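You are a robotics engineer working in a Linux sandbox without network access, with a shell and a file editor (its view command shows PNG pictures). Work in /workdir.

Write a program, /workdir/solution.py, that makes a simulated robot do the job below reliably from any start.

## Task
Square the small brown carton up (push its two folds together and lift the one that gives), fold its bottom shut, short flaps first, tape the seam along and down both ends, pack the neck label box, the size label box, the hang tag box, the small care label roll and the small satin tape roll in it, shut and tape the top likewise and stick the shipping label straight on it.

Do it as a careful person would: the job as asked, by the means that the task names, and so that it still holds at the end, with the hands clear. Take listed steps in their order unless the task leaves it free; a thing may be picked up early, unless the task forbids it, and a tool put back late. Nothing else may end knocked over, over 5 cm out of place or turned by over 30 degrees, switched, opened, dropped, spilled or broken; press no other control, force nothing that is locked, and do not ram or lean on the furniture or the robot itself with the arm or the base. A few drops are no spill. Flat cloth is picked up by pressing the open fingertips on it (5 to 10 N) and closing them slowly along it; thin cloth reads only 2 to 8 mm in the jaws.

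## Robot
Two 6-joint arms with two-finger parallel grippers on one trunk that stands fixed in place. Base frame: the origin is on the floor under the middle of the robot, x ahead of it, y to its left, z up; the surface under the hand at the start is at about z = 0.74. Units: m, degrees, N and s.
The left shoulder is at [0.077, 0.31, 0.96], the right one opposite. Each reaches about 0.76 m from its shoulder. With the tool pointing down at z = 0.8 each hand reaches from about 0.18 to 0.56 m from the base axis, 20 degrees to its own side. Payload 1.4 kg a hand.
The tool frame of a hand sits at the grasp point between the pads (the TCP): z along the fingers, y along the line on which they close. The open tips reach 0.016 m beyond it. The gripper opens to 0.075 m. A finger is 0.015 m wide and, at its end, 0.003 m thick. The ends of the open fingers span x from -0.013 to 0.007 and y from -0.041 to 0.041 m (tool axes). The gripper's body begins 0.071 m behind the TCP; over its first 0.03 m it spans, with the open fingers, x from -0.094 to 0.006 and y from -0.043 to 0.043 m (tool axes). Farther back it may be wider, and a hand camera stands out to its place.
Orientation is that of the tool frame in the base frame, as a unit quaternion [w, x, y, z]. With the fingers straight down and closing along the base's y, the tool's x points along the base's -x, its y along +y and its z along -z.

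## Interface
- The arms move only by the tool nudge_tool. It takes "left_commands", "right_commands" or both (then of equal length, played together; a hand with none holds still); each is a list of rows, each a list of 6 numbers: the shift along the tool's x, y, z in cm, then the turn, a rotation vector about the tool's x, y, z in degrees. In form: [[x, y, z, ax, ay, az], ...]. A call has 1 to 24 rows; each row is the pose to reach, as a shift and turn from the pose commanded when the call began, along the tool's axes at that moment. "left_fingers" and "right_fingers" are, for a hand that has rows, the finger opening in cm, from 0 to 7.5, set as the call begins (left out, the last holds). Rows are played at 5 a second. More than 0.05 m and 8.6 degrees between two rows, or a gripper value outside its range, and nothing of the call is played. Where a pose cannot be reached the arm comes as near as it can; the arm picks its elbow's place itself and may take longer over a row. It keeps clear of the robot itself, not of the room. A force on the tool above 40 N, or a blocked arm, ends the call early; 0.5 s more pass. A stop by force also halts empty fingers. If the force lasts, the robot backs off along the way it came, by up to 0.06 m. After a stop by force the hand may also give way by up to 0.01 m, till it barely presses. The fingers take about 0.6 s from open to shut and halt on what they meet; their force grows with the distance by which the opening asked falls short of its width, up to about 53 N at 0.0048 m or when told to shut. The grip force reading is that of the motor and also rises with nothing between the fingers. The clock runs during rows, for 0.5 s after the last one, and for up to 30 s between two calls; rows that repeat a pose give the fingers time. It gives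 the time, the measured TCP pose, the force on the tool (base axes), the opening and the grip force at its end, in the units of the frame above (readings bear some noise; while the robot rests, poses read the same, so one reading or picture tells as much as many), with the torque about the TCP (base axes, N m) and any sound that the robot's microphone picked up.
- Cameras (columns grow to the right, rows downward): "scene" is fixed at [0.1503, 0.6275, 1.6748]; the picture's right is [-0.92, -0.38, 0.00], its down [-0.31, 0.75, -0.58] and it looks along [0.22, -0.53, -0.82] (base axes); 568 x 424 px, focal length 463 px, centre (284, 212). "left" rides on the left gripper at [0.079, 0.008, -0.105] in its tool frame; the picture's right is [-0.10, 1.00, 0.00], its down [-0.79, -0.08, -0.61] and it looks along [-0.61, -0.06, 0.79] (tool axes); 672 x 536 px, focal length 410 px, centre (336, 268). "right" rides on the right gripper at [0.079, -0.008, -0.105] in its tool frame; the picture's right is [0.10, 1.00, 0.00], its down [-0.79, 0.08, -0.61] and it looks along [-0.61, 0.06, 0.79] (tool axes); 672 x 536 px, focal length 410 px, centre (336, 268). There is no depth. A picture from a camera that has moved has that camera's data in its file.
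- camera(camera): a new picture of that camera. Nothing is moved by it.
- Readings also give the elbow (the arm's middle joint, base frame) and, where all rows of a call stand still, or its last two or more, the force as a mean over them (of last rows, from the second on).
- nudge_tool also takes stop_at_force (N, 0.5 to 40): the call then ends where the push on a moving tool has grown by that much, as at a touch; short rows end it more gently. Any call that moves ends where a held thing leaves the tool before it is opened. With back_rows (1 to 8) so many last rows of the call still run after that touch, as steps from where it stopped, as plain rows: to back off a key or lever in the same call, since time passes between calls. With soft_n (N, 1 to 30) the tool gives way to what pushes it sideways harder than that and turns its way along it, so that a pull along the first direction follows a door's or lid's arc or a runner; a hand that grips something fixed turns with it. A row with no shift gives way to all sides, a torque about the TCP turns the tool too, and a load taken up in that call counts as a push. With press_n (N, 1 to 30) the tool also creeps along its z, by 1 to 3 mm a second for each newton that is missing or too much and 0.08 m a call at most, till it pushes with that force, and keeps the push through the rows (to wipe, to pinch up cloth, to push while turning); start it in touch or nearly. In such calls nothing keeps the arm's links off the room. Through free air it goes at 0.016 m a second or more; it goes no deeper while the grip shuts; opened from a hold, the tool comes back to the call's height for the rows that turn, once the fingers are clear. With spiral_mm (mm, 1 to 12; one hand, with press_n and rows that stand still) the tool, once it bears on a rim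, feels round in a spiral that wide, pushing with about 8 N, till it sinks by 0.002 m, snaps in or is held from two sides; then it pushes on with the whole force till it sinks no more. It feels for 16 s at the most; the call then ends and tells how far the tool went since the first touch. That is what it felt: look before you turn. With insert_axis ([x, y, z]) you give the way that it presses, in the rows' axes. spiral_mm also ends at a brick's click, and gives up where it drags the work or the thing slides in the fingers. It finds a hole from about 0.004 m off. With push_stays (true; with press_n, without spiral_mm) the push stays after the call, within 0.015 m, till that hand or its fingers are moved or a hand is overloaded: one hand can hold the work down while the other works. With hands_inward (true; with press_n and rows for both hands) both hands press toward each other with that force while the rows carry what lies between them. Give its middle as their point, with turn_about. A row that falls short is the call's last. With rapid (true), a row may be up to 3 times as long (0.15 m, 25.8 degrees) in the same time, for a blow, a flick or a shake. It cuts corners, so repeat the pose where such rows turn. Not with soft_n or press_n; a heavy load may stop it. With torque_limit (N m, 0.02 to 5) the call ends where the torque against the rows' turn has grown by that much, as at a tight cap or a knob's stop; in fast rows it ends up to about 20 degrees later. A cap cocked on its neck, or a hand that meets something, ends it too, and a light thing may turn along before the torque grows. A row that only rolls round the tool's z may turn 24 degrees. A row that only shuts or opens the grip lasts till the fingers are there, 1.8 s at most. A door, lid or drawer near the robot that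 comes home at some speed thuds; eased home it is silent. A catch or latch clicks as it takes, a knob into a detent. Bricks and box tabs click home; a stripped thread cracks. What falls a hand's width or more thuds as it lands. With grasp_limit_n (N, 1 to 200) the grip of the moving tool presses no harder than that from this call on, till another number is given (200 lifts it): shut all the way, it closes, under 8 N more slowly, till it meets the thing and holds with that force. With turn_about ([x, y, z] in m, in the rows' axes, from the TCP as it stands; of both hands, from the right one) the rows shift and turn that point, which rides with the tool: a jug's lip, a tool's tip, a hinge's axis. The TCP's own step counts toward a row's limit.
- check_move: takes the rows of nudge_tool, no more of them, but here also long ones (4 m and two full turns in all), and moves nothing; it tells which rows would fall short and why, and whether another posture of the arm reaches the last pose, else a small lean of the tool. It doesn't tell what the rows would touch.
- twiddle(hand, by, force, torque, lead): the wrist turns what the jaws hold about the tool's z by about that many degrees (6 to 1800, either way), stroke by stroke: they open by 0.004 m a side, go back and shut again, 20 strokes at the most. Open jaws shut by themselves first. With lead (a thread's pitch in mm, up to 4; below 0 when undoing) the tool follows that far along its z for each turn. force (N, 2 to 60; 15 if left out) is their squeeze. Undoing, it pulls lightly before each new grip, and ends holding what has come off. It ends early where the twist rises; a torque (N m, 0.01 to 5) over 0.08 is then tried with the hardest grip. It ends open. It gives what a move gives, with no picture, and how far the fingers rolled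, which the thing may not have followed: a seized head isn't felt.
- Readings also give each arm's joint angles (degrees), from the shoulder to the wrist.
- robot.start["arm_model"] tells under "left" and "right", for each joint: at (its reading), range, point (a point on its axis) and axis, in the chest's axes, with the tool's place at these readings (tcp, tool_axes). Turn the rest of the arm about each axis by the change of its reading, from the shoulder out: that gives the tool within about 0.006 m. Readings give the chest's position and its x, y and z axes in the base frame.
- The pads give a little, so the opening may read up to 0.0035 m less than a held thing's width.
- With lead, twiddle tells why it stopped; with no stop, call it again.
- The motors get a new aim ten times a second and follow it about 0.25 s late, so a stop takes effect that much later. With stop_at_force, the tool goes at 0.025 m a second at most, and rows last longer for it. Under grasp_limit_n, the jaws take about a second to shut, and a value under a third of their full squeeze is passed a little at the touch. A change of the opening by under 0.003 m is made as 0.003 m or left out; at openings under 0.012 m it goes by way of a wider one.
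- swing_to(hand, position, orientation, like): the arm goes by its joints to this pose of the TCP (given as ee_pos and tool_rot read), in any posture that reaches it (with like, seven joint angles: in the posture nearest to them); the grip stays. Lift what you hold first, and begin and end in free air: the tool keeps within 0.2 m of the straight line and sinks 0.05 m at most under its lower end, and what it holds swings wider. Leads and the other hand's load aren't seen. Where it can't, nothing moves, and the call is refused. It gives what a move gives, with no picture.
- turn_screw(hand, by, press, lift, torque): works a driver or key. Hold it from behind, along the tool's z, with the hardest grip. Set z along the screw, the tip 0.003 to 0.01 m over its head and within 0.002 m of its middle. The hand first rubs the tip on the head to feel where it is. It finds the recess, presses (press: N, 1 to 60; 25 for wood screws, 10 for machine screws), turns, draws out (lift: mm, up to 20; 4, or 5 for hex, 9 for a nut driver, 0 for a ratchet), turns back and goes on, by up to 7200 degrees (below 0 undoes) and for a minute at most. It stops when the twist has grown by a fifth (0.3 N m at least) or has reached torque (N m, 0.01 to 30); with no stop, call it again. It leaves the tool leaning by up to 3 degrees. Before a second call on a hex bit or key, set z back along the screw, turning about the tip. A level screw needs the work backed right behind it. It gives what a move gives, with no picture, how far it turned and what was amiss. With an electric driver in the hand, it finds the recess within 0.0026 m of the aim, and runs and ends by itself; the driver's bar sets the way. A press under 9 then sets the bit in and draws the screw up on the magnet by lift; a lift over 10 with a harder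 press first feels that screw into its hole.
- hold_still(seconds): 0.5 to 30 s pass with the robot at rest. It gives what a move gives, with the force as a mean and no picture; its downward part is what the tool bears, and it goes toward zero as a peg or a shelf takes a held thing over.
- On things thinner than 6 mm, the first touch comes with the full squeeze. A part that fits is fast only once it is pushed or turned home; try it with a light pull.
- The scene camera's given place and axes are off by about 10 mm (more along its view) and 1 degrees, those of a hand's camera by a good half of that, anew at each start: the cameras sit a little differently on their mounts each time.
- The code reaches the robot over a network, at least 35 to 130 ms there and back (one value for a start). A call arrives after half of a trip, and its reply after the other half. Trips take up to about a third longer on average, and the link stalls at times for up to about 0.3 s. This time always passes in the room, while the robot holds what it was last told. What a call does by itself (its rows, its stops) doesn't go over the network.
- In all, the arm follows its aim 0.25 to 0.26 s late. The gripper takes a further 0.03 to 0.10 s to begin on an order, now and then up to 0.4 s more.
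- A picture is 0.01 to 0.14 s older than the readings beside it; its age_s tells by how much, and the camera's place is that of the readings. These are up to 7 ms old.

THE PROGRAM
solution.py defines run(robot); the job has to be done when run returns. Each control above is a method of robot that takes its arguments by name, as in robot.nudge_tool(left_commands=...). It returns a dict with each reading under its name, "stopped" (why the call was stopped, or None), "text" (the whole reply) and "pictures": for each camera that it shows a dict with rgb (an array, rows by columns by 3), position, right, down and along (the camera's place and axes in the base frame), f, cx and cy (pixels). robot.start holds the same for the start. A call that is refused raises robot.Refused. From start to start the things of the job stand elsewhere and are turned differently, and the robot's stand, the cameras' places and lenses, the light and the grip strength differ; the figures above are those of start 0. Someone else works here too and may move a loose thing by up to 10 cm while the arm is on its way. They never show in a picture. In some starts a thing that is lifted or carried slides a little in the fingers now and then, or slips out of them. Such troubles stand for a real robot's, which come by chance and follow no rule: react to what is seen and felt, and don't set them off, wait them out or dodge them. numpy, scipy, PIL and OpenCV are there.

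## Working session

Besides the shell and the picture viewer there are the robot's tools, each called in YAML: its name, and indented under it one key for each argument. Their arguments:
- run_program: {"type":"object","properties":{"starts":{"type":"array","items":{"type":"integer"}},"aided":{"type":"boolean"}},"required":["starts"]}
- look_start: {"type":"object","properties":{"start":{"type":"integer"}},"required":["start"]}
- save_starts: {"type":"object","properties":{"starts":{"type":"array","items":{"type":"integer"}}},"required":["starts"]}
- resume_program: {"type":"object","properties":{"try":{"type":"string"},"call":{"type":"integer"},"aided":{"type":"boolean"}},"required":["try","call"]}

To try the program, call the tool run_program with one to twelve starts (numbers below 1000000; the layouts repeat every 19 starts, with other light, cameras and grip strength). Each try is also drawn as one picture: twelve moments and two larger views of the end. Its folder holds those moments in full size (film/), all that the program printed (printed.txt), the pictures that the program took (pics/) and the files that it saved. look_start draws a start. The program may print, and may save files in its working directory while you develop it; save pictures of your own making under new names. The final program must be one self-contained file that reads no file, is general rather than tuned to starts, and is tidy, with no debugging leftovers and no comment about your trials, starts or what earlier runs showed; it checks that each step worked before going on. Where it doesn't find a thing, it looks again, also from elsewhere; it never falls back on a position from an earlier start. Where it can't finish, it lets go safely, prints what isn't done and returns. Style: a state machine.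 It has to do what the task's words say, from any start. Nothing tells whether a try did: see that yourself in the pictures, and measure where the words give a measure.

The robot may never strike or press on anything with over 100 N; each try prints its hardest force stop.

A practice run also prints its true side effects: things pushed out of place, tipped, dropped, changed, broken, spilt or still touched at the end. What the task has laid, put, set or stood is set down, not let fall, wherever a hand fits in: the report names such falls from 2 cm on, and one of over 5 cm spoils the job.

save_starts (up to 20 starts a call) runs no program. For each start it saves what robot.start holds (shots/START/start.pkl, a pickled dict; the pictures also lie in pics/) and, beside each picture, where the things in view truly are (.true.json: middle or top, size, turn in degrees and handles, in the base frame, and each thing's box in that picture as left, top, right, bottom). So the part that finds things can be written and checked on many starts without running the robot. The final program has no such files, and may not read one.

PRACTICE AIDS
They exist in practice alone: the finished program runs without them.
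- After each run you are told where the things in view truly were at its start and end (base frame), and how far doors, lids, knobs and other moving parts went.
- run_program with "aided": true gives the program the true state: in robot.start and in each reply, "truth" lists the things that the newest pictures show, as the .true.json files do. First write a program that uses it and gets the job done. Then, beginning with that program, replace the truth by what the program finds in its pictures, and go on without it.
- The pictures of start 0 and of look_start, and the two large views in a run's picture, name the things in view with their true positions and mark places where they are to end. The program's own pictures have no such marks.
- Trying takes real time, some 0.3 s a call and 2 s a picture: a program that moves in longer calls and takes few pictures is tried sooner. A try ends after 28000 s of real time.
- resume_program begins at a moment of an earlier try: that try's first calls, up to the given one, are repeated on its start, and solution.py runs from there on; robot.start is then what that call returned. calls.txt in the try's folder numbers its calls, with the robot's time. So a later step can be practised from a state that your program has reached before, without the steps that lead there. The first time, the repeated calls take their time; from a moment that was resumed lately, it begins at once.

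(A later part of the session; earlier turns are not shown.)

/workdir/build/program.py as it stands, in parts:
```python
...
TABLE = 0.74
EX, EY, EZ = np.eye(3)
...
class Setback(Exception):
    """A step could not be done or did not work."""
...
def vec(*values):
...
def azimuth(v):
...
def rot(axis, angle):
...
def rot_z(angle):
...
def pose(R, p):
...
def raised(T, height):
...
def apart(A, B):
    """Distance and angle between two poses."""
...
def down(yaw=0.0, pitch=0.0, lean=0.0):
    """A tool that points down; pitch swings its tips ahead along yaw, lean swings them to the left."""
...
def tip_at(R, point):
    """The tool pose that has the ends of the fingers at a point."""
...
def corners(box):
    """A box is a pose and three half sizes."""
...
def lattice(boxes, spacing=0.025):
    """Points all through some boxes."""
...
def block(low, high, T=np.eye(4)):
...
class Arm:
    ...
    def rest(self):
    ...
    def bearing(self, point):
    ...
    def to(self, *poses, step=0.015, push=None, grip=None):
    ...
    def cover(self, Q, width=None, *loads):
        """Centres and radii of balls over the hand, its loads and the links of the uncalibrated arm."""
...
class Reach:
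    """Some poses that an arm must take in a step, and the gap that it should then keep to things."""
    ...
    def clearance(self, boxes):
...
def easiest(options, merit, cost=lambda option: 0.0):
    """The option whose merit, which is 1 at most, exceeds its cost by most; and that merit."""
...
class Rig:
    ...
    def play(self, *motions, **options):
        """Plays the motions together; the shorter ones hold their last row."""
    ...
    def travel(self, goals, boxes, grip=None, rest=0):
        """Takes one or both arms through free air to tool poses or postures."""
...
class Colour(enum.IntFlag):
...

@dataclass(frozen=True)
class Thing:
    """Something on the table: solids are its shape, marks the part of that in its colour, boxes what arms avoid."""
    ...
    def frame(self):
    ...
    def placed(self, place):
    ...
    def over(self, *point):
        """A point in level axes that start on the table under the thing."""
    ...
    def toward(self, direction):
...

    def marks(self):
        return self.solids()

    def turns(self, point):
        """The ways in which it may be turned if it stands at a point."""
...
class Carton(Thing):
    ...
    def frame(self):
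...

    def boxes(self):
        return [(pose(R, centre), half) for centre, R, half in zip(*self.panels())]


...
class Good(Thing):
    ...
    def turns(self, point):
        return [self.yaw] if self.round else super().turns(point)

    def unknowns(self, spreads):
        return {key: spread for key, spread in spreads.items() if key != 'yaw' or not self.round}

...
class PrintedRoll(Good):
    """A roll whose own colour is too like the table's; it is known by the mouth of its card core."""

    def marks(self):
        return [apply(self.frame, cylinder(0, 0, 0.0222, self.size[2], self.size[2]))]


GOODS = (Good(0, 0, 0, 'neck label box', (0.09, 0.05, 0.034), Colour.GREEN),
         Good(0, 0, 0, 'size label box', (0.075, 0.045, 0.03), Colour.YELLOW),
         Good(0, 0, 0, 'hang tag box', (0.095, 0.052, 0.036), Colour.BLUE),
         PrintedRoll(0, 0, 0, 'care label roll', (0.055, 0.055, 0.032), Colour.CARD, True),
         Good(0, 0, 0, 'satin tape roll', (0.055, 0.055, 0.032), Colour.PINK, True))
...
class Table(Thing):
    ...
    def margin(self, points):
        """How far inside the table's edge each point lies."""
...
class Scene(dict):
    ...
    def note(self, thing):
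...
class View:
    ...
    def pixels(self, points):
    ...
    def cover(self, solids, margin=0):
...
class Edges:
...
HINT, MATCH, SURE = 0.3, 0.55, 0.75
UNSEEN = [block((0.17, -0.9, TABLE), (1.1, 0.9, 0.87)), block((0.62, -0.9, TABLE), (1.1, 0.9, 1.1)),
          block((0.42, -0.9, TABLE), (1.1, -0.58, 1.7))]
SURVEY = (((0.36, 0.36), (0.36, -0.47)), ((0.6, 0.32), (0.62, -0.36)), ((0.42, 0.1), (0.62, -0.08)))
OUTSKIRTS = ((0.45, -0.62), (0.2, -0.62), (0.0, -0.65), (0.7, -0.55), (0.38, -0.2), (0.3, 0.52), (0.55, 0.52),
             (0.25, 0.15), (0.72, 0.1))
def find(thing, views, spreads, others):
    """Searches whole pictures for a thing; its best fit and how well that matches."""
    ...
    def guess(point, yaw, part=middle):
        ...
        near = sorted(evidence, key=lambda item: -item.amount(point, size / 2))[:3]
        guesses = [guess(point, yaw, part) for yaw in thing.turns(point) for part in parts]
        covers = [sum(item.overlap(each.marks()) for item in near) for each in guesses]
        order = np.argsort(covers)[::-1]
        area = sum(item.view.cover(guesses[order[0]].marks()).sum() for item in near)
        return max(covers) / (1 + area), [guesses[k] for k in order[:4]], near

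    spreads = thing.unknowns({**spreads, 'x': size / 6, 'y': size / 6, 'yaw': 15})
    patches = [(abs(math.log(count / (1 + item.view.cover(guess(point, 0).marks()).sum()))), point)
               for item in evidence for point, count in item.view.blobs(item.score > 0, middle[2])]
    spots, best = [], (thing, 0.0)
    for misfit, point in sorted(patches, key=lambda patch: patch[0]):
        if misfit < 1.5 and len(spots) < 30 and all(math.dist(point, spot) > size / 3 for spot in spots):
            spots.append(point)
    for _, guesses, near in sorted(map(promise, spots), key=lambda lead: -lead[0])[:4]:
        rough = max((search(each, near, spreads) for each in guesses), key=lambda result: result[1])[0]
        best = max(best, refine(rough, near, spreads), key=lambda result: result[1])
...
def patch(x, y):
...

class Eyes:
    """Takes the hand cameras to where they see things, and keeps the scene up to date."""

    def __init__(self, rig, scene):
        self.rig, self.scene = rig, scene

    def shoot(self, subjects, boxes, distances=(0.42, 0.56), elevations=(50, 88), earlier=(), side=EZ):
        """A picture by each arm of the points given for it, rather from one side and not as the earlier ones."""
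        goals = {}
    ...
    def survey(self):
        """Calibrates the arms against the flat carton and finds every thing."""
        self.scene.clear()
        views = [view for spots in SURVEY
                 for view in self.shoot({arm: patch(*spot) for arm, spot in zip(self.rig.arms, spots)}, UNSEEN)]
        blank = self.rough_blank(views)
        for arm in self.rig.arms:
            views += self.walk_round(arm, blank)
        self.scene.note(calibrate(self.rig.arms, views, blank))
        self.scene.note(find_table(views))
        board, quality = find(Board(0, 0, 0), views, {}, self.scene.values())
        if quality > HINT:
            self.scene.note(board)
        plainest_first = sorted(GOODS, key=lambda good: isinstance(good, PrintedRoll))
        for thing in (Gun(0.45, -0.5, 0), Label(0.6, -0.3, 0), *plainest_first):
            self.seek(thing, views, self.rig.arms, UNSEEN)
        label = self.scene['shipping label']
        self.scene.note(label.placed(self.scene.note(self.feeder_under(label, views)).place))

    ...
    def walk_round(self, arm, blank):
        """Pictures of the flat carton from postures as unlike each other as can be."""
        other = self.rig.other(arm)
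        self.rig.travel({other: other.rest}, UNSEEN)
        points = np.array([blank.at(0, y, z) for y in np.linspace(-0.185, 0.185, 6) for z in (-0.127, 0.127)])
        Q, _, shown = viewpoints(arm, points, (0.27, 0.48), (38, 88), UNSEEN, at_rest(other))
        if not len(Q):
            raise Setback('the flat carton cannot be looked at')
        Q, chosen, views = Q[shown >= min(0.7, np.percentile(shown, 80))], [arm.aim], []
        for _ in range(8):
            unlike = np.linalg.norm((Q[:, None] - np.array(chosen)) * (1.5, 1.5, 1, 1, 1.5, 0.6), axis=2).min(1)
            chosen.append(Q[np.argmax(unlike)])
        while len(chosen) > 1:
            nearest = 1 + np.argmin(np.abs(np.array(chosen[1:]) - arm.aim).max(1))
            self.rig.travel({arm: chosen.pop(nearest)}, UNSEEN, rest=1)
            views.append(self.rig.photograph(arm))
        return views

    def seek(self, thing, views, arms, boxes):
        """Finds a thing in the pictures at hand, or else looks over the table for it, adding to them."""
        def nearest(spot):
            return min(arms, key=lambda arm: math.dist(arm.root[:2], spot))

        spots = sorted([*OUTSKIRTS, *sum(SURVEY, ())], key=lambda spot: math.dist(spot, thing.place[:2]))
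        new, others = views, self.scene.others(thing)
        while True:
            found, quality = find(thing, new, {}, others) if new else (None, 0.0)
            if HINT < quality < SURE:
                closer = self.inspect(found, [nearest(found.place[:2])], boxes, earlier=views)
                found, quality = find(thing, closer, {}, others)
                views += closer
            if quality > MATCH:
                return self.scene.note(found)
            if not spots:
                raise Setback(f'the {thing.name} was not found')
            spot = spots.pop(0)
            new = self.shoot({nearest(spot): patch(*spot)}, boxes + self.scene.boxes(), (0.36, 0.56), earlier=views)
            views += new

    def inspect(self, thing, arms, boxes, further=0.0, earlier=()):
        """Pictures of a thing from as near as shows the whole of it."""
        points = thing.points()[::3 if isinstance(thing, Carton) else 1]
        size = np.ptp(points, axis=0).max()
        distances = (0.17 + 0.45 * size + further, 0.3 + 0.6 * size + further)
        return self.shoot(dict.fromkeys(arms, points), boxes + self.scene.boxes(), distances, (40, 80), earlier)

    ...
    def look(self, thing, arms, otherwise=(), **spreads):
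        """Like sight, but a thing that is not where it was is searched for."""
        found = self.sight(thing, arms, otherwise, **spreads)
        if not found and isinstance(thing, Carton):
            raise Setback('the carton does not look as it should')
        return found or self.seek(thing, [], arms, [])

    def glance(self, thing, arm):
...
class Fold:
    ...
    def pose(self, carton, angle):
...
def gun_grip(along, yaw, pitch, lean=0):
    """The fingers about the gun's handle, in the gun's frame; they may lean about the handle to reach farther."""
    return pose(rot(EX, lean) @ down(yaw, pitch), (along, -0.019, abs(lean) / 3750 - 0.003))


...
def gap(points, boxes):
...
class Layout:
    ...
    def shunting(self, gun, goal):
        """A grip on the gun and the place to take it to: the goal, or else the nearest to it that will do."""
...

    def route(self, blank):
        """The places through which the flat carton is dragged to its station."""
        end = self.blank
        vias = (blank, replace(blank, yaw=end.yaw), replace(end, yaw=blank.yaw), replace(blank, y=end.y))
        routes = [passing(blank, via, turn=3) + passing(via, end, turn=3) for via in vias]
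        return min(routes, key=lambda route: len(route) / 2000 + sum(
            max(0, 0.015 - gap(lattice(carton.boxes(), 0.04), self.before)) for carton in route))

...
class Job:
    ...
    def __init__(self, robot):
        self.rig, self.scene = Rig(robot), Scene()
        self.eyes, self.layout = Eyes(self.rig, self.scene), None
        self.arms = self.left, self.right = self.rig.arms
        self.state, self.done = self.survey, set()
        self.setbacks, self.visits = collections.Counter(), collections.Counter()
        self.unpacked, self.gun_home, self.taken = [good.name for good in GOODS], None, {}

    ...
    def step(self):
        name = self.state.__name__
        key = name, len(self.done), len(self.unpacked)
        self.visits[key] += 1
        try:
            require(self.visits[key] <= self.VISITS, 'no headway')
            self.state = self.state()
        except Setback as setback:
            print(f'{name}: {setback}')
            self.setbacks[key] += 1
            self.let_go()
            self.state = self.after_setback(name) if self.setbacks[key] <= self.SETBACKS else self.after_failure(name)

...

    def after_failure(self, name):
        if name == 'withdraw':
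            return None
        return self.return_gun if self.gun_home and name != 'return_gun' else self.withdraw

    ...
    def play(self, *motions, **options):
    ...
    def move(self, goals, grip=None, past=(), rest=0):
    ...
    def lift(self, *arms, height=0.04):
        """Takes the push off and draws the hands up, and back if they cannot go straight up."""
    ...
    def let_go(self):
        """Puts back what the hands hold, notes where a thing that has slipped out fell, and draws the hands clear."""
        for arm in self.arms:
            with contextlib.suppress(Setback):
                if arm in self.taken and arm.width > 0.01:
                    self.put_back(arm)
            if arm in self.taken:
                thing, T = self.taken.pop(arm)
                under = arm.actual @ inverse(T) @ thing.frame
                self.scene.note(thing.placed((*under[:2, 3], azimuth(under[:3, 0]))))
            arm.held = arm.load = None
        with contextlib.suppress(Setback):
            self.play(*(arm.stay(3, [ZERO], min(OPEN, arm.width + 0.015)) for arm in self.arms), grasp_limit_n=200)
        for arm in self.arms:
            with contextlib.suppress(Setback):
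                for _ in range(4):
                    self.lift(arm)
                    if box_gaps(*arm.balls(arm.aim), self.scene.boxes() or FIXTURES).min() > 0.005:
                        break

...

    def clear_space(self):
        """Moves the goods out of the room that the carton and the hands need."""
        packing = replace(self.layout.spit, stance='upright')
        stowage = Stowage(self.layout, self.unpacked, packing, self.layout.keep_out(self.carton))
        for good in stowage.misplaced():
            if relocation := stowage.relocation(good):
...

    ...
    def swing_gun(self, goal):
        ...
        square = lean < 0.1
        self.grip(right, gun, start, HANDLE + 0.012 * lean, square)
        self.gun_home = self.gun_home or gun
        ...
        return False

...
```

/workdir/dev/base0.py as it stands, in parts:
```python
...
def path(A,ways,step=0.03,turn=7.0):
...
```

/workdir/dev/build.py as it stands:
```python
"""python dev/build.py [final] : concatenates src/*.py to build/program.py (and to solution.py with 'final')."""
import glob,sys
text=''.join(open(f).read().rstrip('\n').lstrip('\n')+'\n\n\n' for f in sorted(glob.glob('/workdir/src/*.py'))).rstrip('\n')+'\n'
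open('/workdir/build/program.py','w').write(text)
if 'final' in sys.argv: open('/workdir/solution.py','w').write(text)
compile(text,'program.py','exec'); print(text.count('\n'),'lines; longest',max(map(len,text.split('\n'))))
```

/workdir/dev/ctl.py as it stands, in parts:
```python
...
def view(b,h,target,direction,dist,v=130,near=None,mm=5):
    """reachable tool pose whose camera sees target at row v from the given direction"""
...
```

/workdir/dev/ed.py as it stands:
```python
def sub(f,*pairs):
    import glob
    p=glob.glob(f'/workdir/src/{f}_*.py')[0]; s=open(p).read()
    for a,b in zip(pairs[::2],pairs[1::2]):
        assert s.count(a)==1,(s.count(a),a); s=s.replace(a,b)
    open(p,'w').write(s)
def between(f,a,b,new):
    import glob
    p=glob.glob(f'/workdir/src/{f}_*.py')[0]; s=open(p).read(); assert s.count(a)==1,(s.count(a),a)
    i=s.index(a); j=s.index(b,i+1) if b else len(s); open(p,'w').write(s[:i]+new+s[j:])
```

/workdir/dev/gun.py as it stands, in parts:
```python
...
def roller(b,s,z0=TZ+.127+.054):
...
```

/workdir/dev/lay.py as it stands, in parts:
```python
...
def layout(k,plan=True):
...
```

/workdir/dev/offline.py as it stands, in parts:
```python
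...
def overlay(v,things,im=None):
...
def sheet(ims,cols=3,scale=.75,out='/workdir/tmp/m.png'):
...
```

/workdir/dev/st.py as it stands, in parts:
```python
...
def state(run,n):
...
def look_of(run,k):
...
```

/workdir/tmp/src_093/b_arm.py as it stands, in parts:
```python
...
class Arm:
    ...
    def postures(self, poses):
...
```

```bash
cd /workdir && sed -n 75,207p src/b_arm.py; cat > tmp/g38.py <<'E'
import sys; sys.path.insert(0,'/workdir/dev')
from st import *
np.set_printoptions(suppress=True,precision=1)
for n,place in ((21,(.638,-.511,93.7)),(22,(.640,-.510,94.6)),(23,(.640,-.512,95.1))):
    job=state('094_start38',n); gun=job.scene.note(Gun(*place))
    grip,pl=job.layout.shunting(gun,job.layout.parked)
    k=[i for i,g in enumerate(GUN_GRIPS) if g is grip][0]
    print([(a,y,p,l) for l in (0, 12, -12, 24, -24, 36, -36) for p in (12, 28, -8, 44, 58) for a in (-0.085, -0.05, -0.135) for y in (0, 180)][k], pl.place, job.layout.parked.place)
    T=gun.frame@grip
    for dz in (0.06,0.025,0): print(job.right.postures(raised(T,dz)))
E
python tmp/g38.py; grep -n "^22[3-6]\b" runs/094_start38/calls.txt | cut -c1-400
```

```text
    @property
    def actual(self):
        return self.tool(self.q)

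    @property
    def lag(self):
        """How far the fingertips are from where they are meant to be."""
        return apply(self.actual, FINGERTIP) - apply(self.goal, FINGERTIP)

    @property
    def rest(self):
        return pose(down(0, 20), (0.3, 0.42 * self.side, 1.0))

    def bearing(self, point):
        return azimuth(point[:2] - self.root[:2])

    def solve(self, R, p):
        """Joint angles for many tool poses, and the room left to the nearest joint limit."""
        R, p = self.base[:3, :3].T @ R, apply(inverse(self.base), p)
        wrist = p - HAND_LENGTH * R[..., 2] - HAND_OFFSET * R[..., 0] - self.root
        x, z = np.broadcast_to(R[..., 0], wrist.shape), np.broadcast_to(R[..., 2], wrist.shape)
        yaw = np.arctan2(wrist[..., 1], wrist[..., 0])
        c, s = np.cos(yaw), np.sin(yaw)
        swing = np.arcsin(np.clip(z[..., 1] * c - z[..., 0] * s, -1, 1))
        pitch = np.arctan2(z[..., 0] * c + z[..., 1] * s, z[..., 2]) % (2 * math.pi)
        far = np.hypot(wrist[..., 0], wrist[..., 1]) - SHOULDER_OUT - WRIST_LINK * np.sin(pitch)
        high = wrist[..., 2] - WRIST_LINK * np.cos(pitch)
        fold = (far ** 2 + high ** 2 - UPPER_ARM ** 2 - FOREARM ** 2) / (2 * UPPER_ARM * FOREARM)
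        bend = np.arccos(np.clip(fold, -1, 1))
        lift = np.arctan2(far, high) - np.arctan2(FOREARM * np.sin(bend), UPPER_ARM + FOREARM * np.cos(bend))
        below = np.stack([c * np.cos(pitch), s * np.cos(pitch), -np.sin(pitch)], -1)
        roll = np.arctan2((x * np.cross(z, below)).sum(-1), (x * below).sum(-1))
        elbow = bend + rad(ELBOW_BEND)
        q = deg(np.stack([-self.side * yaw, lift, elbow, pitch - lift - elbow, math.pi / 2 + self.side * swing,
                          -self.side * roll], -1)) - self.offset
        return q, np.minimum(np.minimum(q - JOINT_LOW, JOINT_HIGH - q).min(-1), deg(bend) - LEAST_BEND)

    def postures(self, poses):
        T = np.reshape(poses, (-1, 4, 4))
        return self.solve(T[:, :3, :3], T[:, :3, 3])

    def room(self, poses):
        return self.postures(poses)[1].min()

    def joints(self, poses):
        """Joint angles for poses; one just out of reach is leant about its fingertips as little as will do."""
        def solved(R, p):
            Q, room = self.solve(R, p)
            return Q, np.minimum(room, self.own_gap(Q) / 0.002 - 2)

        T = np.reshape(poses, (-1, 4, 4))
        Q, room = solved(T[:, :3, :3], T[:, :3, 3])
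        for k in np.flatnonzero(room < 2):
            R = LEANS @ T[k, :3, :3]
            options, rooms = solved(R, apply(T[k], FINGERTIP) - R @ FINGERTIP)
            best = np.argmax(np.minimum(rooms, 2.5) - LEAN_ANGLES / 20 + rooms / 1000)
            if rooms[best] < -2:
                raise Setback(f'the {self.name} hand cannot reach a pose')
            Q[k] = options[best]
        return Q

    def lead(self, q, heading, push):
        """The joint angles to command so that the arm comes to rest at q while it exerts the push."""
        R, p, points, (across, below) = self.chain(q + self.offset)
        (shoulder, elbow, knuckle, wrist), z = (point[0] for point in points), R[0, :, 2]
        pivots = np.array([self.root, shoulder, elbow, knuckle, wrist, wrist])
        spins = np.array([-self.side * EZ, *[across[0]] * 3, -self.side * below[0], -self.side * z])
        force, moment = push[:3], push[3:]
        if self.load is not None:
            weight = EZ * 9.81 * self.load[0]
            force, moment = force + weight, moment + np.cross(R[0] @ self.load[1], weight)
        torque = (spins * (np.cross(p[0] - pivots, force) + moment)).sum(1)
        masses = vec(1.47, 0.98, 0.47, 0.4, 0.6) * 9.81
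        centres = np.array([(shoulder + elbow) / 2, (elbow + knuckle) / 2, (knuckle + wrist) / 2,
                            wrist + 0.03 * z, wrist + 0.09 * z])
        out = np.cross(across[0], EZ)
        on_shoulder = abs(masses @ (centres - shoulder) @ out)
        on_knuckle = abs(masses[2:] @ (centres[2:] - knuckle) @ out)
        friction = vec(0.48, 0.38 + 0.11 * on_shoulder, 1.02, 0.72 + 0.26 * on_knuckle, 0.92, 0.76)
        return np.clip(q + friction * heading + deg(torque / STIFFNESS), JOINT_LOW + 0.2, JOINT_HIGH - 0.2)

    def along(self, poses, push=None, grip=None):
        """A row for each pose. A single push is reached by the last row; a list gives one for each row."""
        return Motion(self, list(self.joints(poses)), push, grip)

    def to(self, *poses, step=0.015, push=None, grip=None):
        ends = [self.goal, *poses]
        return self.along([T for A, B in zip(ends, ends[1:]) for T in line(A, B, step)], push, grip)

    def stay(self, rows=3, push=None, grip=None):
        return Motion(self, [self.aim] * rows, push, grip)

    def cover(self, Q, width=None, *loads):
        """Centres and radii of balls over the hand, its loads and the links of the uncalibrated arm."""
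        R, p, (shoulder, elbow, knuckle, wrist), (across, below) = self.chain(Q)
        hand = hand_balls(round(self.width if width is None else width, 3))
        hand = np.vstack([hand, *(load for load in loads if load is not None)])
        back = np.cross(unit(knuckle - elbow), across)
        links = [(wrist - below * t, 0.032) for t in (0.045, 0.075)] + [((knuckle + wrist) / 2 - 0.038 * below, 0.033)]
        links += [(knuckle + across * t, 0.042) for t in (-0.012, 0.012)]
        links += [(elbow + (knuckle - elbow) * t + back * (0.04 - 0.018 * t), 0.041) for t in np.linspace(0, 0.85, 6)]
        links += [(shoulder + (elbow - shoulder) * t, 0.045) for t in (0.45, 0.65, 0.85, 1)]
        centres = np.concatenate([np.einsum('nij,kj->nki', R, hand[:, :3]) + p[:, None],
                                  np.stack([centre for centre, _ in links], 1)], 1)
        return centres, np.r_[hand[:, 3], [radius for _, radius in links]]

    def balls(self, Q, width=None, held=None):
        centres, radii = self.cover(np.atleast_2d(Q) + self.offset, width, self.held, held)
        return apply(self.base, centres), radii

    def own_gap(self, Q, width=None):
        """The gap from the hand to the trunk and to its own upper arm, as the robot's controller reckons it."""
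        centres, radii = self.cover(Q, width)
        shoulder, elbow = self.chain(Q)[2][:2]
        own = np.stack([shoulder + (elbow - shoulder) * t for t in np.linspace(0, 0.5, 6)]
                       + [0 * shoulder + self.root - EZ * depth for depth in (0.04, 0.08)], 1)
        hand = len(hand_balls(0.0)) + 2
        return np.minimum(ball_gaps(centres[:, :hand], radii[:hand], own, vec(*[0.049] * 6, 0.069, 0.069)),
                          box_gaps(centres, radii, TRUNK).min(1)) - self.wariness


@functools.lru_cache(None)
def hand_balls(width):
    """Balls (x, y, z, radius) over the gripper in the tool frame."""
    finger = ((1.5, 1.5, 13, 4.5), (0, 2.5, 5, 6), (-1, 3.5, -5, 7), (-13, 3.5, -5, 7), (-3, 6, -20, 9),
              (-24, 6, -20, 9), (-6, 10, -36, 12), (-36, 10, -36, 12), (-8, 14, -53, 14), (-36, 14, -53, 14),
              (-62, 14, -55, 14), (-84, 14, -58, 13))
    balls = [(x, side * (width * 500 + y), z, r) for x, y, z, r in finger for side in (1, -1)]
    balls += [(x, y, -77, 15) for x in (-83, -58, -32, -7) for y in (-32, -11, 11, 32)]
    balls += [(-44, 0, z, 31) for z in (-112, -135, -158, -180)]
    balls += [(x, 0, -125, 11) for x in (0, 20, 40, 60)] + [(83, 0, -122, 21)]
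    return np.array(balls) / 1000

(-0.05, 180, 12, -36) [ 0.5 -0.5 46.4] [ 0.5 -0.5 46.4]
(array([[-28.7,  76.5,  25.1,  42. ,  83.8,  66.7]]), array([-5.9]))
(array([[-28.7,  77.2,  31.6,  34.7,  83.7,  66.7]]), array([0.7]))
(array([[-28.7,  79.1,  33.4,  31. ,  83.7,  66.7]]), array([2.5]))
(-0.085, 180, 28, -36) [ 0.5 -0.5 46.4] [ 0.5 -0.5 46.4]
(array([[-27.3,  70.8,  38.7,  27.1,  98.4,  67.1]]), array([7.7]))
(array([[-27.3,  73.2,  41.9,  21.5,  98.4,  67.1]]), array([10.9]))
(array([[-27.3,  75.7,  42.7,  18.2,  98.4,  67.1]]), array([11.8]))
(-0.085, 180, 28, -36) [ 0.5 -0.5 46.4] [ 0.5 -0.5 46.4]
(array([[-27.5,  71.6,  37.1,  27.8,  97.9,  66.6]]), array([6.1]))
(array([[-27.5,  73.9,  40.4,  22.1,  97.9,  66.5]]), array([9.5]))
(array([[-27.6,  76.4,  41.3,  18.8,  97.9,  66.5]]), array([10.4]))
223:223 418.9 s nudge_tool
224:224 420.6 s nudge_tool
225:225 421.4 s swing_to
226:226 422.3 s swing_to
```

```bash
cd /workdir && for k in 43 45 46 41 42 48 50; do echo == $k; grep -E "DROP|PRINT|q0.* tape gun" runs/094_start$k/log.txt | sed 's/  */ /g; s/:\[[0-9]*\]//' | cut -c1-135 | tail -7; done; cat dev/ov.py
```

```text
== 43
251 458 find q0.00 tape gun (609,-477) 89.4 | [ov52]
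253 463 find q0.00 tape gun (609,-477) 89.4 | [ov53]
257 466 find q0.00 tape gun (609,-477) 89.4 | [ov54]
259 471 find q0.00 tape gun (609,-477) 89.4 | [ov55]
261 476 find q0.00 tape gun (609,-477) 89.4 | [ov56]
263 478 find q0.00 tape gun (609,-477) 89.4 | [ov57]
263 478 PRINT review_flaps: the tape gun was not found
== 45
288 513 find q0.00 tape gun (663,-60) 66.0 | [ov54]
290 517 find q0.00 tape gun (663,-60) 66.0 | [ov55]
292 520 find q0.00 tape gun (663,-60) 66.0 | [ov56]
294 522 find q0.00 tape gun (663,-60) 66.0 | [ov57]
296 524 find q0.00 tape gun (663,-60) 66.0 | [ov58]
298 529 find q0.00 tape gun (663,-60) 66.0 | [ov59]
298 529 PRINT review_flaps: the tape gun was not found
== 46
281 488 find q0.00 tape gun (629,-274) 133.5 | [ov53]
283 492 find q0.00 tape gun (629,-274) 133.5 | [ov54]
285 495 find q0.00 tape gun (629,-274) 133.5 | [ov55]
287 499 find q0.00 tape gun (629,-274) 133.5 | [ov56]
289 503 find q0.00 tape gun (629,-274) 133.5 | [ov57]
291 508 find q0.00 tape gun (629,-274) 133.5 | [ov58]
291 508 PRINT review_flaps: the tape gun was not found
== 41
233 424 find q0.00 tape gun (268,170) -39.8 | err (72,-42) z800 -7 tilt 90 [ov39]
235 426 find q0.00 tape gun (268,170) -39.8 | err (72,-42) z800 -7 tilt 90 [ov40]
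237 428 find q0.00 tape gun (268,170) -39.8 | err (72,-42) z800 -7 tilt 90 [ov41]
239 431 find q0.00 tape gun (268,170) -39.8 | err (72,-42) z800 -7 tilt 90 [ov42]
243 434 find q0.00 tape gun (268,170) -39.8 | [ov43]
245 438 find q0.00 tape gun (268,170) -39.8 | err (72,-42) z800 -7 tilt 90 [ov44]
245 438 PRINT lay_gun_down: the tape gun was not found
== 42
200 383 DROP tape gun start_tape/travel row 19/25 low 0.157 at (595,-214,1073) -> None
200 383 PRINT start_tape: a move was stopped (practice drop)
208 396 fit q0.00 tape gun (588,-219) 137.7 | [ov35]
208 396 find q0.00 tape gun (588,-219) 137.7 | [ov36]
210 398 fit q0.00 tape gun (588,-219) 137.7 | [ov37]
210 398 find q0.72 tape gun (633,-42) -181.3 | [ov38]
210 398 PRINT review_flaps: the tape gun is out of reach
== 48
205 388 fit q0.84 tape gun (344,-527) 38.1 | [ov28]
208 397 fit q0.81 tape gun (348,-524) 37.8 | err (3,1) z769 1 tilt 0 [ov29]
219 415 DROP tape gun start_tape/travel row 23/25 low 0.169 at (577,-112,1131) -> None
219 415 PRINT start_tape: a move was stopped (practice drop)
229 428 fit q0.00 tape gun (587,-123) 106.7 | [ov36]
229 428 find q0.75 tape gun (721,-174) -189.2 | [ov37]
229 428 PRINT review_flaps: the tape gun is out of reach
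== 50
314 601 fit q0.73 tape gun (418,-501) 48.0 | err (0,1) z769 0 tilt 0 [ov68]
316 604 fit q0.86 tape gun (421,-499) 48.2 | [ov69]
334 642 PRINT run_tape: the tape gun has snagged
341 656 DROP tape gun let_go/put_back/put/travel row 23/41 low 0.154 at (624,-318,1061) -> None
349 669 fit q0.00 tape gun (602,-314) 115.5 | [ov76]
349 669 find q0.81 tape gun (744,-242) 127.0 | [ov77]
349 669 PRINT review_flaps: the tape gun is out of reach
import sys; sys.path.insert(0,'/workdir/dev')
from st import *
ims=[]
for a in sys.argv[1:]:
    run,k=a.split(':'); run=run.replace('_','_start')
    thing,r,views,sc,job=look_of(run,k)
    for v in views[:2]: ims+=[overlay(v,[r[0]]),overlay(v,[],classes(v))]
sheet(ims,4,.6)
```

```bash
cd /workdir && cat > tmp/v.py <<'E'
import sys; sys.path.insert(0,'/workdir/dev')
from st import *
import glob
ims=[]
for run,pos in (('094_start43',(.544,-.577)),('094_start45',(.589,-.037)),('094_start46',(.666,-.218)),('094_start41',(.34,.128))):
    ks=sorted(int(f.split('/')[-1][:-4]) for f in glob.glob(f'/workdir/runs/{run}/ov/*.pkl'))[-24:]
    got=[]
    for k in ks:
        thing,r,views,sc,job=look_of(run,k)
        if not isinstance(thing,Gun) or r[1]>0.75: continue
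        for v in views:
            px=v.pixels(np.array([[*pos,.79]]))[0]
            if 60<px[0]<610 and 40<px[1]<400 and not any(np.allclose(v.q,g[1].q) for g in got): got.append((k,v,r))
    print(run,[(k,round(r[1],2)) for k,v,r in got])
    ims+=[overlay(v,[]) for k,v,r in got[:3]]
sheet(ims,4,.55)
E
python tmp/v.py
```

```text
094_start43 [(41, np.float64(0.0)), (43, np.float64(0.0)), (45, np.float64(0.23)), (46, 0.0), (47, np.float64(0.41)), (48, np.float64(0.08)), (49, 0.0), (52, 0.0)]
094_start45 [(44, np.float64(0.0)), (46, np.float64(0.0)), (48, np.float64(0.25)), (49, 0.0), (50, np.float64(0.52)), (51, np.float64(0.15))]
094_start46 [(43, np.float64(0.23)), (45, np.float64(0.15)), (47, np.float64(0.39)), (48, np.float64(0.32)), (49, np.float64(0.29))]
094_start41 [(28, np.float64(0.1)), (30, np.float64(0.31)), (31, np.float64(0.16)), (32, np.float64(0.5)), (34, 0.0), (35, 0.0)]
```

View /workdir/tmp/m.png

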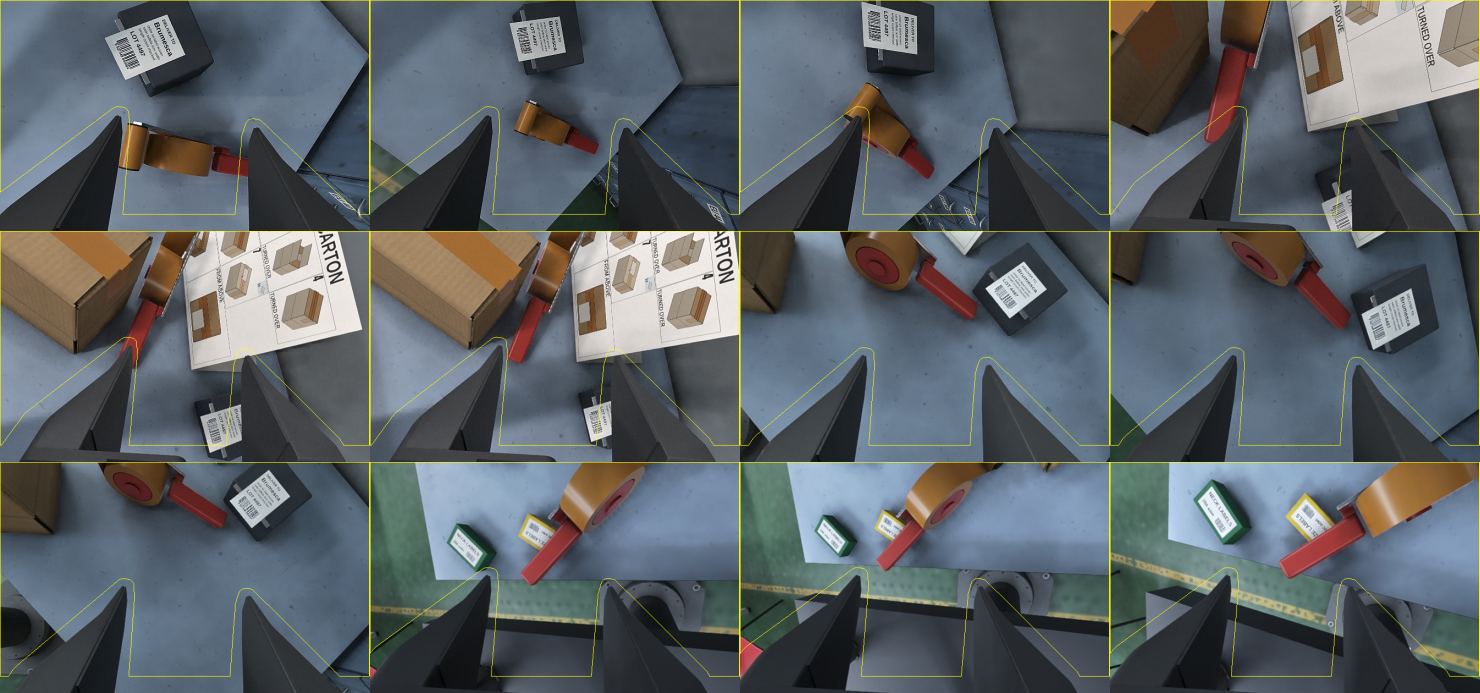

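```bash
cd /workdir && cp -r src tmp/src_095pre && sed -n 1,178p src/a_geometry.py | grep -n "^def \|^[A-Z_, ]* = " | cut -c1-120; sed -n 60,137p src/d_rig.py
```

```text
22:TABLE = 0.74
23:EX, EY, EZ = np.eye(3)
24:ZERO = np.zeros(3)
34:def vec(*values):
38:def unit(v):
42:def sin(angle):
46:def cos(angle):
50:def azimuth(v):
54:def wrap(angle, period=360):
58:def turned(rotvec):
63:def rot(axis, angle):
67:def rot_z(angle):
72:def rotvec(R):
76:def axes(z, x):
83:def pose(R, p):
84:    T = np.eye(4)
89:def inverse(T):
93:def apply(T, points):
97:def shifted(T, d):
101:def raised(T, height):
105:def apart(A, B):
110:def blend(A, B, t):
114:def line(A, B, step=0.02, turn=6.5):
119:def steps(start, end, step):
125:def down(yaw=0.0, pitch=0.0, lean=0.0):
130:FINGERTIP = vec(0.001, 0, 0.017)
133:def tip_at(R, point):
138:SIGNS = np.array(list(itertools.product((-1, 1), repeat=3)))
139:SPHERE = unit([way for way in itertools.product((-1, 0, 1), repeat=3) if any(way)])
142:def corners(box):
147:def lattice(boxes, spacing=0.025):
153:def block(low, high, T=np.eye(4)):
158:def box_gaps(centres, radii, boxes):
167:def ball_gaps(centres, radii, others, other_radii):
174:def cylinder(x, y, radius, low, high, sides=24):
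            rows += [[(blend(a[0], b[0], t), *b[1:]) for a, b in pairs] for t in steps(0, 1, 1 / max(size, 1))]
        grips = {m.arm.name + '_fingers': 100.0 * m.grip for m in motions if m.grip is not None}
        for first in range(0, len(rows), 24):
            part, commands = rows[first:first + 24], {}
            for i, motion in enumerate(motions):
                moves = [inverse(motion.arm.command) @ row[i][0] for row in part]
                commands[motion.arm.name + '_commands'] = [
                    np.r_[100 * T[:3, 3], rotvec(T[:3, :3])].tolist() for T in moves]
            reply = self.call('nudge_tool', **commands, **(grips if first == 0 else {}), **options)
            for motion, state in zip(motions, part[-1]):
                motion.arm.command, motion.arm.aim, motion.arm.heading, motion.arm.push = state
            if reply['stopped'] or 'out of reach' in reply['text']:
                for arm in self.arms:
                    self.synchronise(arm)
                    arm.wariness += 0.003 * (f'{arm.name} hand out of reach' in reply['text']
                                             and "robot's body" in reply['text'])
                raise Setback(f"a move was stopped ({reply['stopped'] or 'out of reach'})")

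    @staticmethod
    def track(motion, count):
        """Command, aim, heading and push of an arm before the motion and after each of its rows."""
        arm = motion.arm
        if isinstance(motion.push, list):
            pushes = [np.r_[push, ZERO][:6] for push in padded(motion.push, count)]
        else:
            last = arm.push if motion.push is None else np.r_[motion.push, ZERO][:6]
            pushes = np.linspace(arm.push, last, count + 1)[1:]
        track = [(arm.command, arm.aim, arm.heading, arm.push)]
        for q, push in zip(padded(motion.rows, count), pushes):
            heading = np.clip(track[-1][2] + (q - track[-1][1]) / 0.08, -1, 1)
            track.append((arm.nominal(arm.lead(q, heading, push)), q, heading, push))
        return track

    def travel(self, goals, boxes, grip=None, rest=0):
        """Takes one or both arms through free air to tool poses or postures."""
        goals = {arm: goal if np.ndim(goal) == 1 else arm.joints(goal)[0] for arm, goal in goals.items()}
        widths = {arm: max(arm.width, grip or 0) if arm in goals else arm.width for arm in self.arms}
        cares = ((0.025, self.table), (0.015, self.table), (0.006, None))
        for care, order in itertools.product(cares, itertools.permutations(goals)):
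            rows = self.ways(order, goals, widths, FIXTURES + boxes, care)
            if rows:
                self.play(*(Motion(arm, padded(Q, len(Q) + rest), [ZERO], grip) for arm, Q in rows.items()))
                return
        raise Setback('no free way was found')

    def ways(self, order, goals, widths, boxes, care):
        """Plans the arms one after the other, then starts the second as early as is safe."""
        bodies, rows = {arm: at_rest(arm) for arm in self.arms}, {}
        for arm in order:
            other = self.other(arm)
            bodies[arm] = Body(arm, goals[arm], widths[arm])
            if other in goals and not rows and bodies[arm].gap_to(bodies[other]) < 0.02:
                return None
            way = Planner(arm, goals[arm], widths[arm], boxes, bodies[other], *care).way()
            if way is None:
                return None
            rows[arm] = paced(arm, way)
        if len(order) == 1:
            return rows
        first, second = order
        for delay in range(0, len(rows[first]) + 3, 2):
            late = [second.aim] * delay + rows[second]
            count = max(len(rows[first]), len(late))
            both = {first: padded(rows[first], count), second: padded(late, count)}
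            gaps = Body(first, both[first], widths[first]).gap_to(Body(second, both[second], widths[second]))
            if gaps.min() >= min(0.04, gaps[0] - 0.003, gaps[-1] - 0.003):
                break
        return both

    def photograph(self, arm):
        """A picture is older than its readings, so it counts only once the arm has come to rest."""
        for _ in range(4):
            picture = self.call('camera', camera=arm.name)['pictures'][arm.name]
            view = View(picture, arm, self.other(arm))
            if np.all(np.less(apart(view.lens, arm.lens), (0.002, 0.35))):
                break
            self.wait(0.5)
        return view
```

```bash
cd /workdir && python --version && python - <<'E'
import sys; sys.path.insert(0,'dev')
from ed import *
between('e','''@dataclass(frozen=True)
class Good(Thing):''','''    def boxes(self):
        length, width, height = self.size''','''ON_EDGE = rot(EX, 90)


@dataclass(frozen=True)
class Portable(Thing):
    """Something that is carried, and stands at the height base.

    Its rests are the ways in which it can stand, the proper one first. After a fall it may stand on an edge;
    its underside then faces along y.
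    """
    base: float = TABLE
    edge: int = 0

    @property
    def frame(self):
        return pose(rot_z(self.yaw), (self.x, self.y, self.base)) @ self.rests[self.edge]

    def stances(self):
        return [replace(self, yaw=-90.0, edge=edge) for edge in range(len(self.rests))]


@dataclass(frozen=True)
class Good(Portable):
    """A box or a roll to be packed."""
    name: str = ''
    size: tuple = ()
    colour: Colour = Colour.WHITE
    round: bool = False

    @property
    def rests(self):
        length, width, height = self.size
        on_side = pose(ON_EDGE, (0, height / 2, width / 2))
        on_end = pose(ON_EDGE @ rot_z(90), (0, height / 2, length / 2))
        return [np.eye(4), on_side] + [on_end] * (not self.round)

''')
sub('e','''        return [self.yaw] if self.round else super().turns(point)''','''        return [self.yaw] if self.round and not self.edge else super().turns(point)''',
'''if key != 'yaw' or not self.round}''','''if key != 'yaw' or self.edge or not self.round}''',
'''it is known by the mouth of its card core."""
''','''it is known by the mouth of its card core."""
    period = 360
''')
between('e','''GOODS = (Good(''','''    def marks(self):
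        return [corners(block((-0.151''','''GOODS = tuple(kind(0, 0, 0, name=name, size=size, colour=colour, round=size[0] == size[1])
              for kind, name, size, colour in ((Good, 'neck label box', (0.09, 0.05, 0.034), Colour.GREEN),
                                               (Good, 'size label box', (0.075, 0.045, 0.03), Colour.YELLOW),
                                               (Good, 'hang tag box', (0.095, 0.052, 0.036), Colour.BLUE),
                                               (PrintedRoll, 'care label roll', (0.055, 0.055, 0.032), Colour.CARD),
                                               (Good, 'satin tape roll', (0.055, 0.055, 0.032), Colour.PINK)))


@dataclass(frozen=True)
class Gun(Portable):
    """The tape gun, lying on its side; its frame is in its middle, with x from the handle to the roller."""
    name, colour, other_colours, period = 'tape gun', Colour.RED | Colour.PINK, Colour.TAPE | Colour.CARD, 360
    rests = pose(np.eye(3), (0, 0, 0.029)), pose(rot(EY, -6.4) @ ON_EDGE, (0, 0, 0.048))
    ROLL = vec(0.038, 0.008, 0)

''')
sub('h','''item.view.cover(guess(point, 0).marks())''','''item.view.cover(guess(point, thing.yaw).marks())''',
'''self.seek(thing, views, self.rig.arms, UNSEEN)''','''self.seek([thing], views, self.rig.arms, UNSEEN)''',
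'''self.seek(thing, [], arms, [])
''','''self.seek([thing], [], arms, [])

    def retrace(self, thing):
        """A thing that has fallen, wherever and in whichever way it has come to rest."""
        arms, spot = self.rig.arms, thing.place[:2]
        views = self.shoot({nearest(arms, spot): patch(*spot)}, self.scene.boxes(), (0.3, 0.5))
        return self.seek(thing.stances(), views, arms, [])
''','''class Eyes:''','''def nearest(arms, spot):
    return min(arms, key=lambda arm: math.dist(arm.root[:2], spot))


class Eyes:''','''            nearest = 1 + np.argmin(np.abs(np.array(chosen[1:]) - arm.aim).max(1))
            self.rig.travel({arm: chosen.pop(nearest)}, UNSEEN, rest=1)''','''            closest = 1 + np.argmin(np.abs(np.array(chosen[1:]) - arm.aim).max(1))
            self.rig.travel({arm: chosen.pop(closest)}, UNSEEN, rest=1)''')
between('h','''    def seek(self''','''    def inspect(''','''    def seek(self, states, views, arms, boxes):
        """Finds a thing in the pictures at hand, or else looks over the table for it, adding to them.

        If it may be in several states, it takes two close views to tell them apart.
        """
        def best(pictures):
            return max((find(state, pictures, {}, others) for state in states), key=lambda result: result[1])

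        thing = states[0]
        spots = sorted([*OUTSKIRTS, *sum(SURVEY, ())], key=lambda spot: math.dist(spot, thing.place[:2]))
        new, others = views, self.scene.others(thing)
        while True:
            found, quality = best(new) if new else (None, 0.0)
            if quality > HINT and (quality < SURE or states[1:]):
                closer = []
                for _ in states[:2]:
                    closer += self.inspect(found, [nearest(arms, found.place[:2])], boxes, earlier=views + closer)
                found, quality = best(closer)
                views += closer
            if quality > MATCH:
                return self.scene.note(found)
            if not spots:
                raise Setback(f'the {thing.name} was not found')
            spot = spots.pop(0)
            new = self.shoot({nearest(arms, spot): patch(*spot)}, boxes + self.scene.boxes(), (0.36, 0.56),
                             earlier=views)
            views += new

''')
sub('j','''    def route(self, blank):''','''    def toppling(self, thing):
        """An arm, the way of its shut fingertips that push over a thing on edge, and where that will then lie."""
        boxes, points = self.scene.boxes(thing), np.vstack([corners(box) for box in thing.boxes()])
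        crest = points[np.argsort(points[:, 2])[-4:]].mean(0)
        height = crest[2] - TABLE

        def plan(arm, side, turn, pitch):
            R, ahead = down(arm.bearing(crest) + turn, pitch), thing.toward(EY * side)
            way = [tip_at(R, crest + ahead * far + EZ * up)
                   for far, up in ((-0.05, 0.03), (-0.05, -0.012), (0.008 + 0.45 * height, -0.012))]
            x, y, _ = thing.over(0, side * (0.02 + height / 2), 0)
            return arm, way, replace(thing, x=x, y=y, yaw=thing.yaw + 90 * (thing.edge - 1), edge=0)

        def merit(option):
            arm, way, landing = plan(*option)
            ease = min(Reach(arm, way).ease(boxes), Reach(arm, way[:2], gap=0.006).clearance(thing.boxes()))
            room = min(gap(lattice(landing.boxes()), boxes) / 0.02, self.table.margin(landing.place) / 0.06)
            return ease - 0.4 * np.clip(1 - room, 0, 2) if ease > 0 else -9

        sides = (1, -1) if isinstance(thing, Good) else (1,)
        options = itertools.product(self.arms, sides, (0, -45, 45, -90, 90), (10, 25, -5, 40, 55))
        best, value = easiest(options, merit, lambda option: abs(option[2]) / 600 + abs(option[3] - 10) / 300)
        if value < -8:
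            raise Setback(f'the {thing.name} has fallen out of reach')
        return plan(*best)

    def route(self, blank):''')
sub('i','''abs(lean) / 3750 - 0.003''','''abs(lean) / 2300 - 0.003''')
sub('k','''HANDLE + 0.012 * lean''','''HANDLE + 0.02 * lean''',
'''self.unpacked, self.gun_home, self.taken = [good.name for good in GOODS], None, {}''',
'''self.unpacked, self.taken = [good.name for good in GOODS], {}
        self.gun_home = self.fallen = None''',
'''        name = self.state.__name__
        key''','''        state = self.recover if self.fallen else self.state
        name = state.__name__
        key''','''            self.state = self.state()''','''            self.state = state()''',
'''    def after_failure(self, name):
''','''    def after_failure(self, name):
        self.fallen = None
''','''                self.scene.note(thing.placed((*under[:2, 3], azimuth(under[:3, 0]))))''',
'''                self.fallen = self.scene.note(thing.placed((*under[:2, 3], azimuth(under[:3, 0]))))''',
'''    def clear_space(self):''','''    def recover(self):
        """Comes first after a slip: finds the thing, and pushes it over if it has come to rest on an edge."""
        thing, self.fallen = self.eyes.retrace(self.fallen), None
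        if thing.edge:
            self.fallen = thing
            arm, way, landing = self.layout.toppling(thing)
            self.move({arm: way[0]}, 0.0)
            self.play(arm.to(*way[1:], step=0.01))
            self.fallen = self.scene.note(landing)
            self.lift(arm)
        return self.state

    def clear_space(self):''')
E
grep -n "Good(\|Gun(" src/*.py dev/harness.py dev/dry3.py | grep -v "^src/e_" | cut -c1-140; python dev/build.py
cat > tmp/v2.py <<'E'
import sys,time; sys.path.insert(0,'/workdir/dev')
from st import *
import glob
ims=[]
for run,pos in (('094_start43',(.544,-.577)),('094_start45',(.589,-.037)),('094_start46',(.666,-.218)),('094_start41',(.34,.128))):
    ks=sorted(int(f.split('/')[-1][:-4]) for f in glob.glob(f'/workdir/runs/{run}/ov/*.pkl'))[-24:]
    got=[]
    for k in ks:
        thing,r,views,sc,job=look_of(run,k)
        if not isinstance(thing,Gun) or r[1]>0.75: continue
        for v in views:
            px=v.pixels(np.array([[*pos,.79]]))[0]
            if 60<px[0]<610 and 40<px[1]<400 and not any(np.allclose(v.q,g[1].q) for g in got): got.append((k,v,sc,thing))
    for k,v,sc,thing in got[:5]:
        rs=[find(s,[v],{},sc.others(thing)) for s in thing.stances()]
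        print(run,k,pos,[(round(r[1],2),np.round(r[0].place,3).tolist()) for r in rs])
    vs=[g[1] for g in got[:5:2]]
    rs=[find(s,vs[:2],{},sc.others(thing)) for s in thing.stances()]
    print(' both',[(round(r[1],2),np.round(r[0].place,3).tolist()) for r in rs])
    ims+=[overlay(v,[rs[1][0]]) for v in vs[:2]]
sheet(ims,4,.5)
E
python tmp/v2.py | sed 's/np.float64//g'
```

```text
Python 3.13.15
src/h_eyes.py:111:        for thing in (Gun(0.45, -0.5, 0), Label(0.6, -0.3, 0), *plainest_first):
src/j_layout.py:147:        places = [Gun(x, y, gun.yaw + wrap(self.right.bearing(vec(x, y)) + turn - gun.yaw))
2944 lines; longest 120
094_start43 41 (0.544, -0.577) [((0.18), [0.572, -0.765, -97.09]), ((0.11), [0.528, -0.69, 93.064])]
094_start43 43 (0.544, -0.577) [((0.29), [0.616, -0.725, -65.644]), ((0.32), [0.618, -0.774, -65.487])]
094_start43 45 (0.544, -0.577) [((0.23), [0.545, -0.612, -54.529]), ((0.25), [0.608, -0.777, -71.078])]
094_start43 46 (0.544, -0.577) [(0.0, [0.609, -0.477, -90.0]), ((0.38), [0.514, -0.65, 41.566])]
094_start43 47 (0.544, -0.577) [((0.41), [0.624, -0.8, -75.101]), ((0.31), [0.546, -0.645, 146.203])]
 both [((0.28), [0.576, -0.675, 78.016]), ((0.22), [0.604, -0.769, -71.461])]
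094_start45 44 (0.589, -0.037) [((0.13), [0.508, -0.058, -59.735]), ((0.33), [0.509, -0.166, -117.056])]
094_start45 46 (0.589, -0.037) [((0.2), [0.513, -0.178, -130.408]), ((0.32), [0.514, -0.161, -122.501])]
094_start45 48 (0.589, -0.037) [((0.25), [0.54, -0.013, 70.68]), ((0.29), [0.499, -0.179, -122.823])]
094_start45 49 (0.589, -0.037) [(0.0, [0.663, -0.06, -90.0]), (0.0, [0.663, -0.06, -90.0])]
094_start45 50 (0.589, -0.037) [((0.52), [0.585, -0.03, 50.295]), ((0.48), [0.599, -0.042, 53.192])]
 both [((0.09), [0.522, -0.051, -86.056]), ((0.26), [0.509, -0.166, -117.071])]
094_start46 43 (0.666, -0.218) [((0.26), [0.665, -0.222, 113.521]), ((0.16), [0.65, -0.24, 142.303])]
094_start46 45 (0.666, -0.218) [((0.36), [0.765, -0.368, -70.242]), ((0.19), [0.749, -0.372, -66.353])]
094_start46 47 (0.666, -0.218) [((0.39), [0.666, -0.215, 109.401]), ((0.4), [0.698, -0.203, 106.161])]
094_start46 48 (0.666, -0.218) [((0.32), [0.757, -0.374, -76.492]), ((0.32), [0.744, -0.377, -72.95])]
094_start46 49 (0.666, -0.218) [((0.29), [0.659, -0.233, 127.25]), ((0.27), [0.736, -0.282, -49.612])]
 both [((0.27), [0.665, -0.219, 112.42]), ((0.28), [0.735, -0.371, -80.501])]
094_start41 28 (0.34, 0.128) [((0.15), [0.277, 0.208, -65.812]), ((0.6), [0.329, 0.135, -47.254])]
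094_start41 30 (0.34, 0.128) [((0.31), [0.196, 0.256, 129.479]), ((0.52), [0.324, 0.141, -47.663])]
094_start41 31 (0.34, 0.128) [((0.16), [0.268, 0.165, 15.98]), ((0.41), [0.328, 0.131, -46.876])]
094_start41 32 (0.34, 0.128) [((0.5), [0.196, 0.248, 133.032]), ((0.5), [0.315, 0.147, -49.539])]
094_start41 34 (0.34, 0.128) [(0.0, [0.268, 0.17, -90.0]), (0.0, [0.268, 0.17, -90.0])]
 both [((0.14), [0.267, 0.158, 20.367]), ((0.55), [0.329, 0.133, -46.915])]
```

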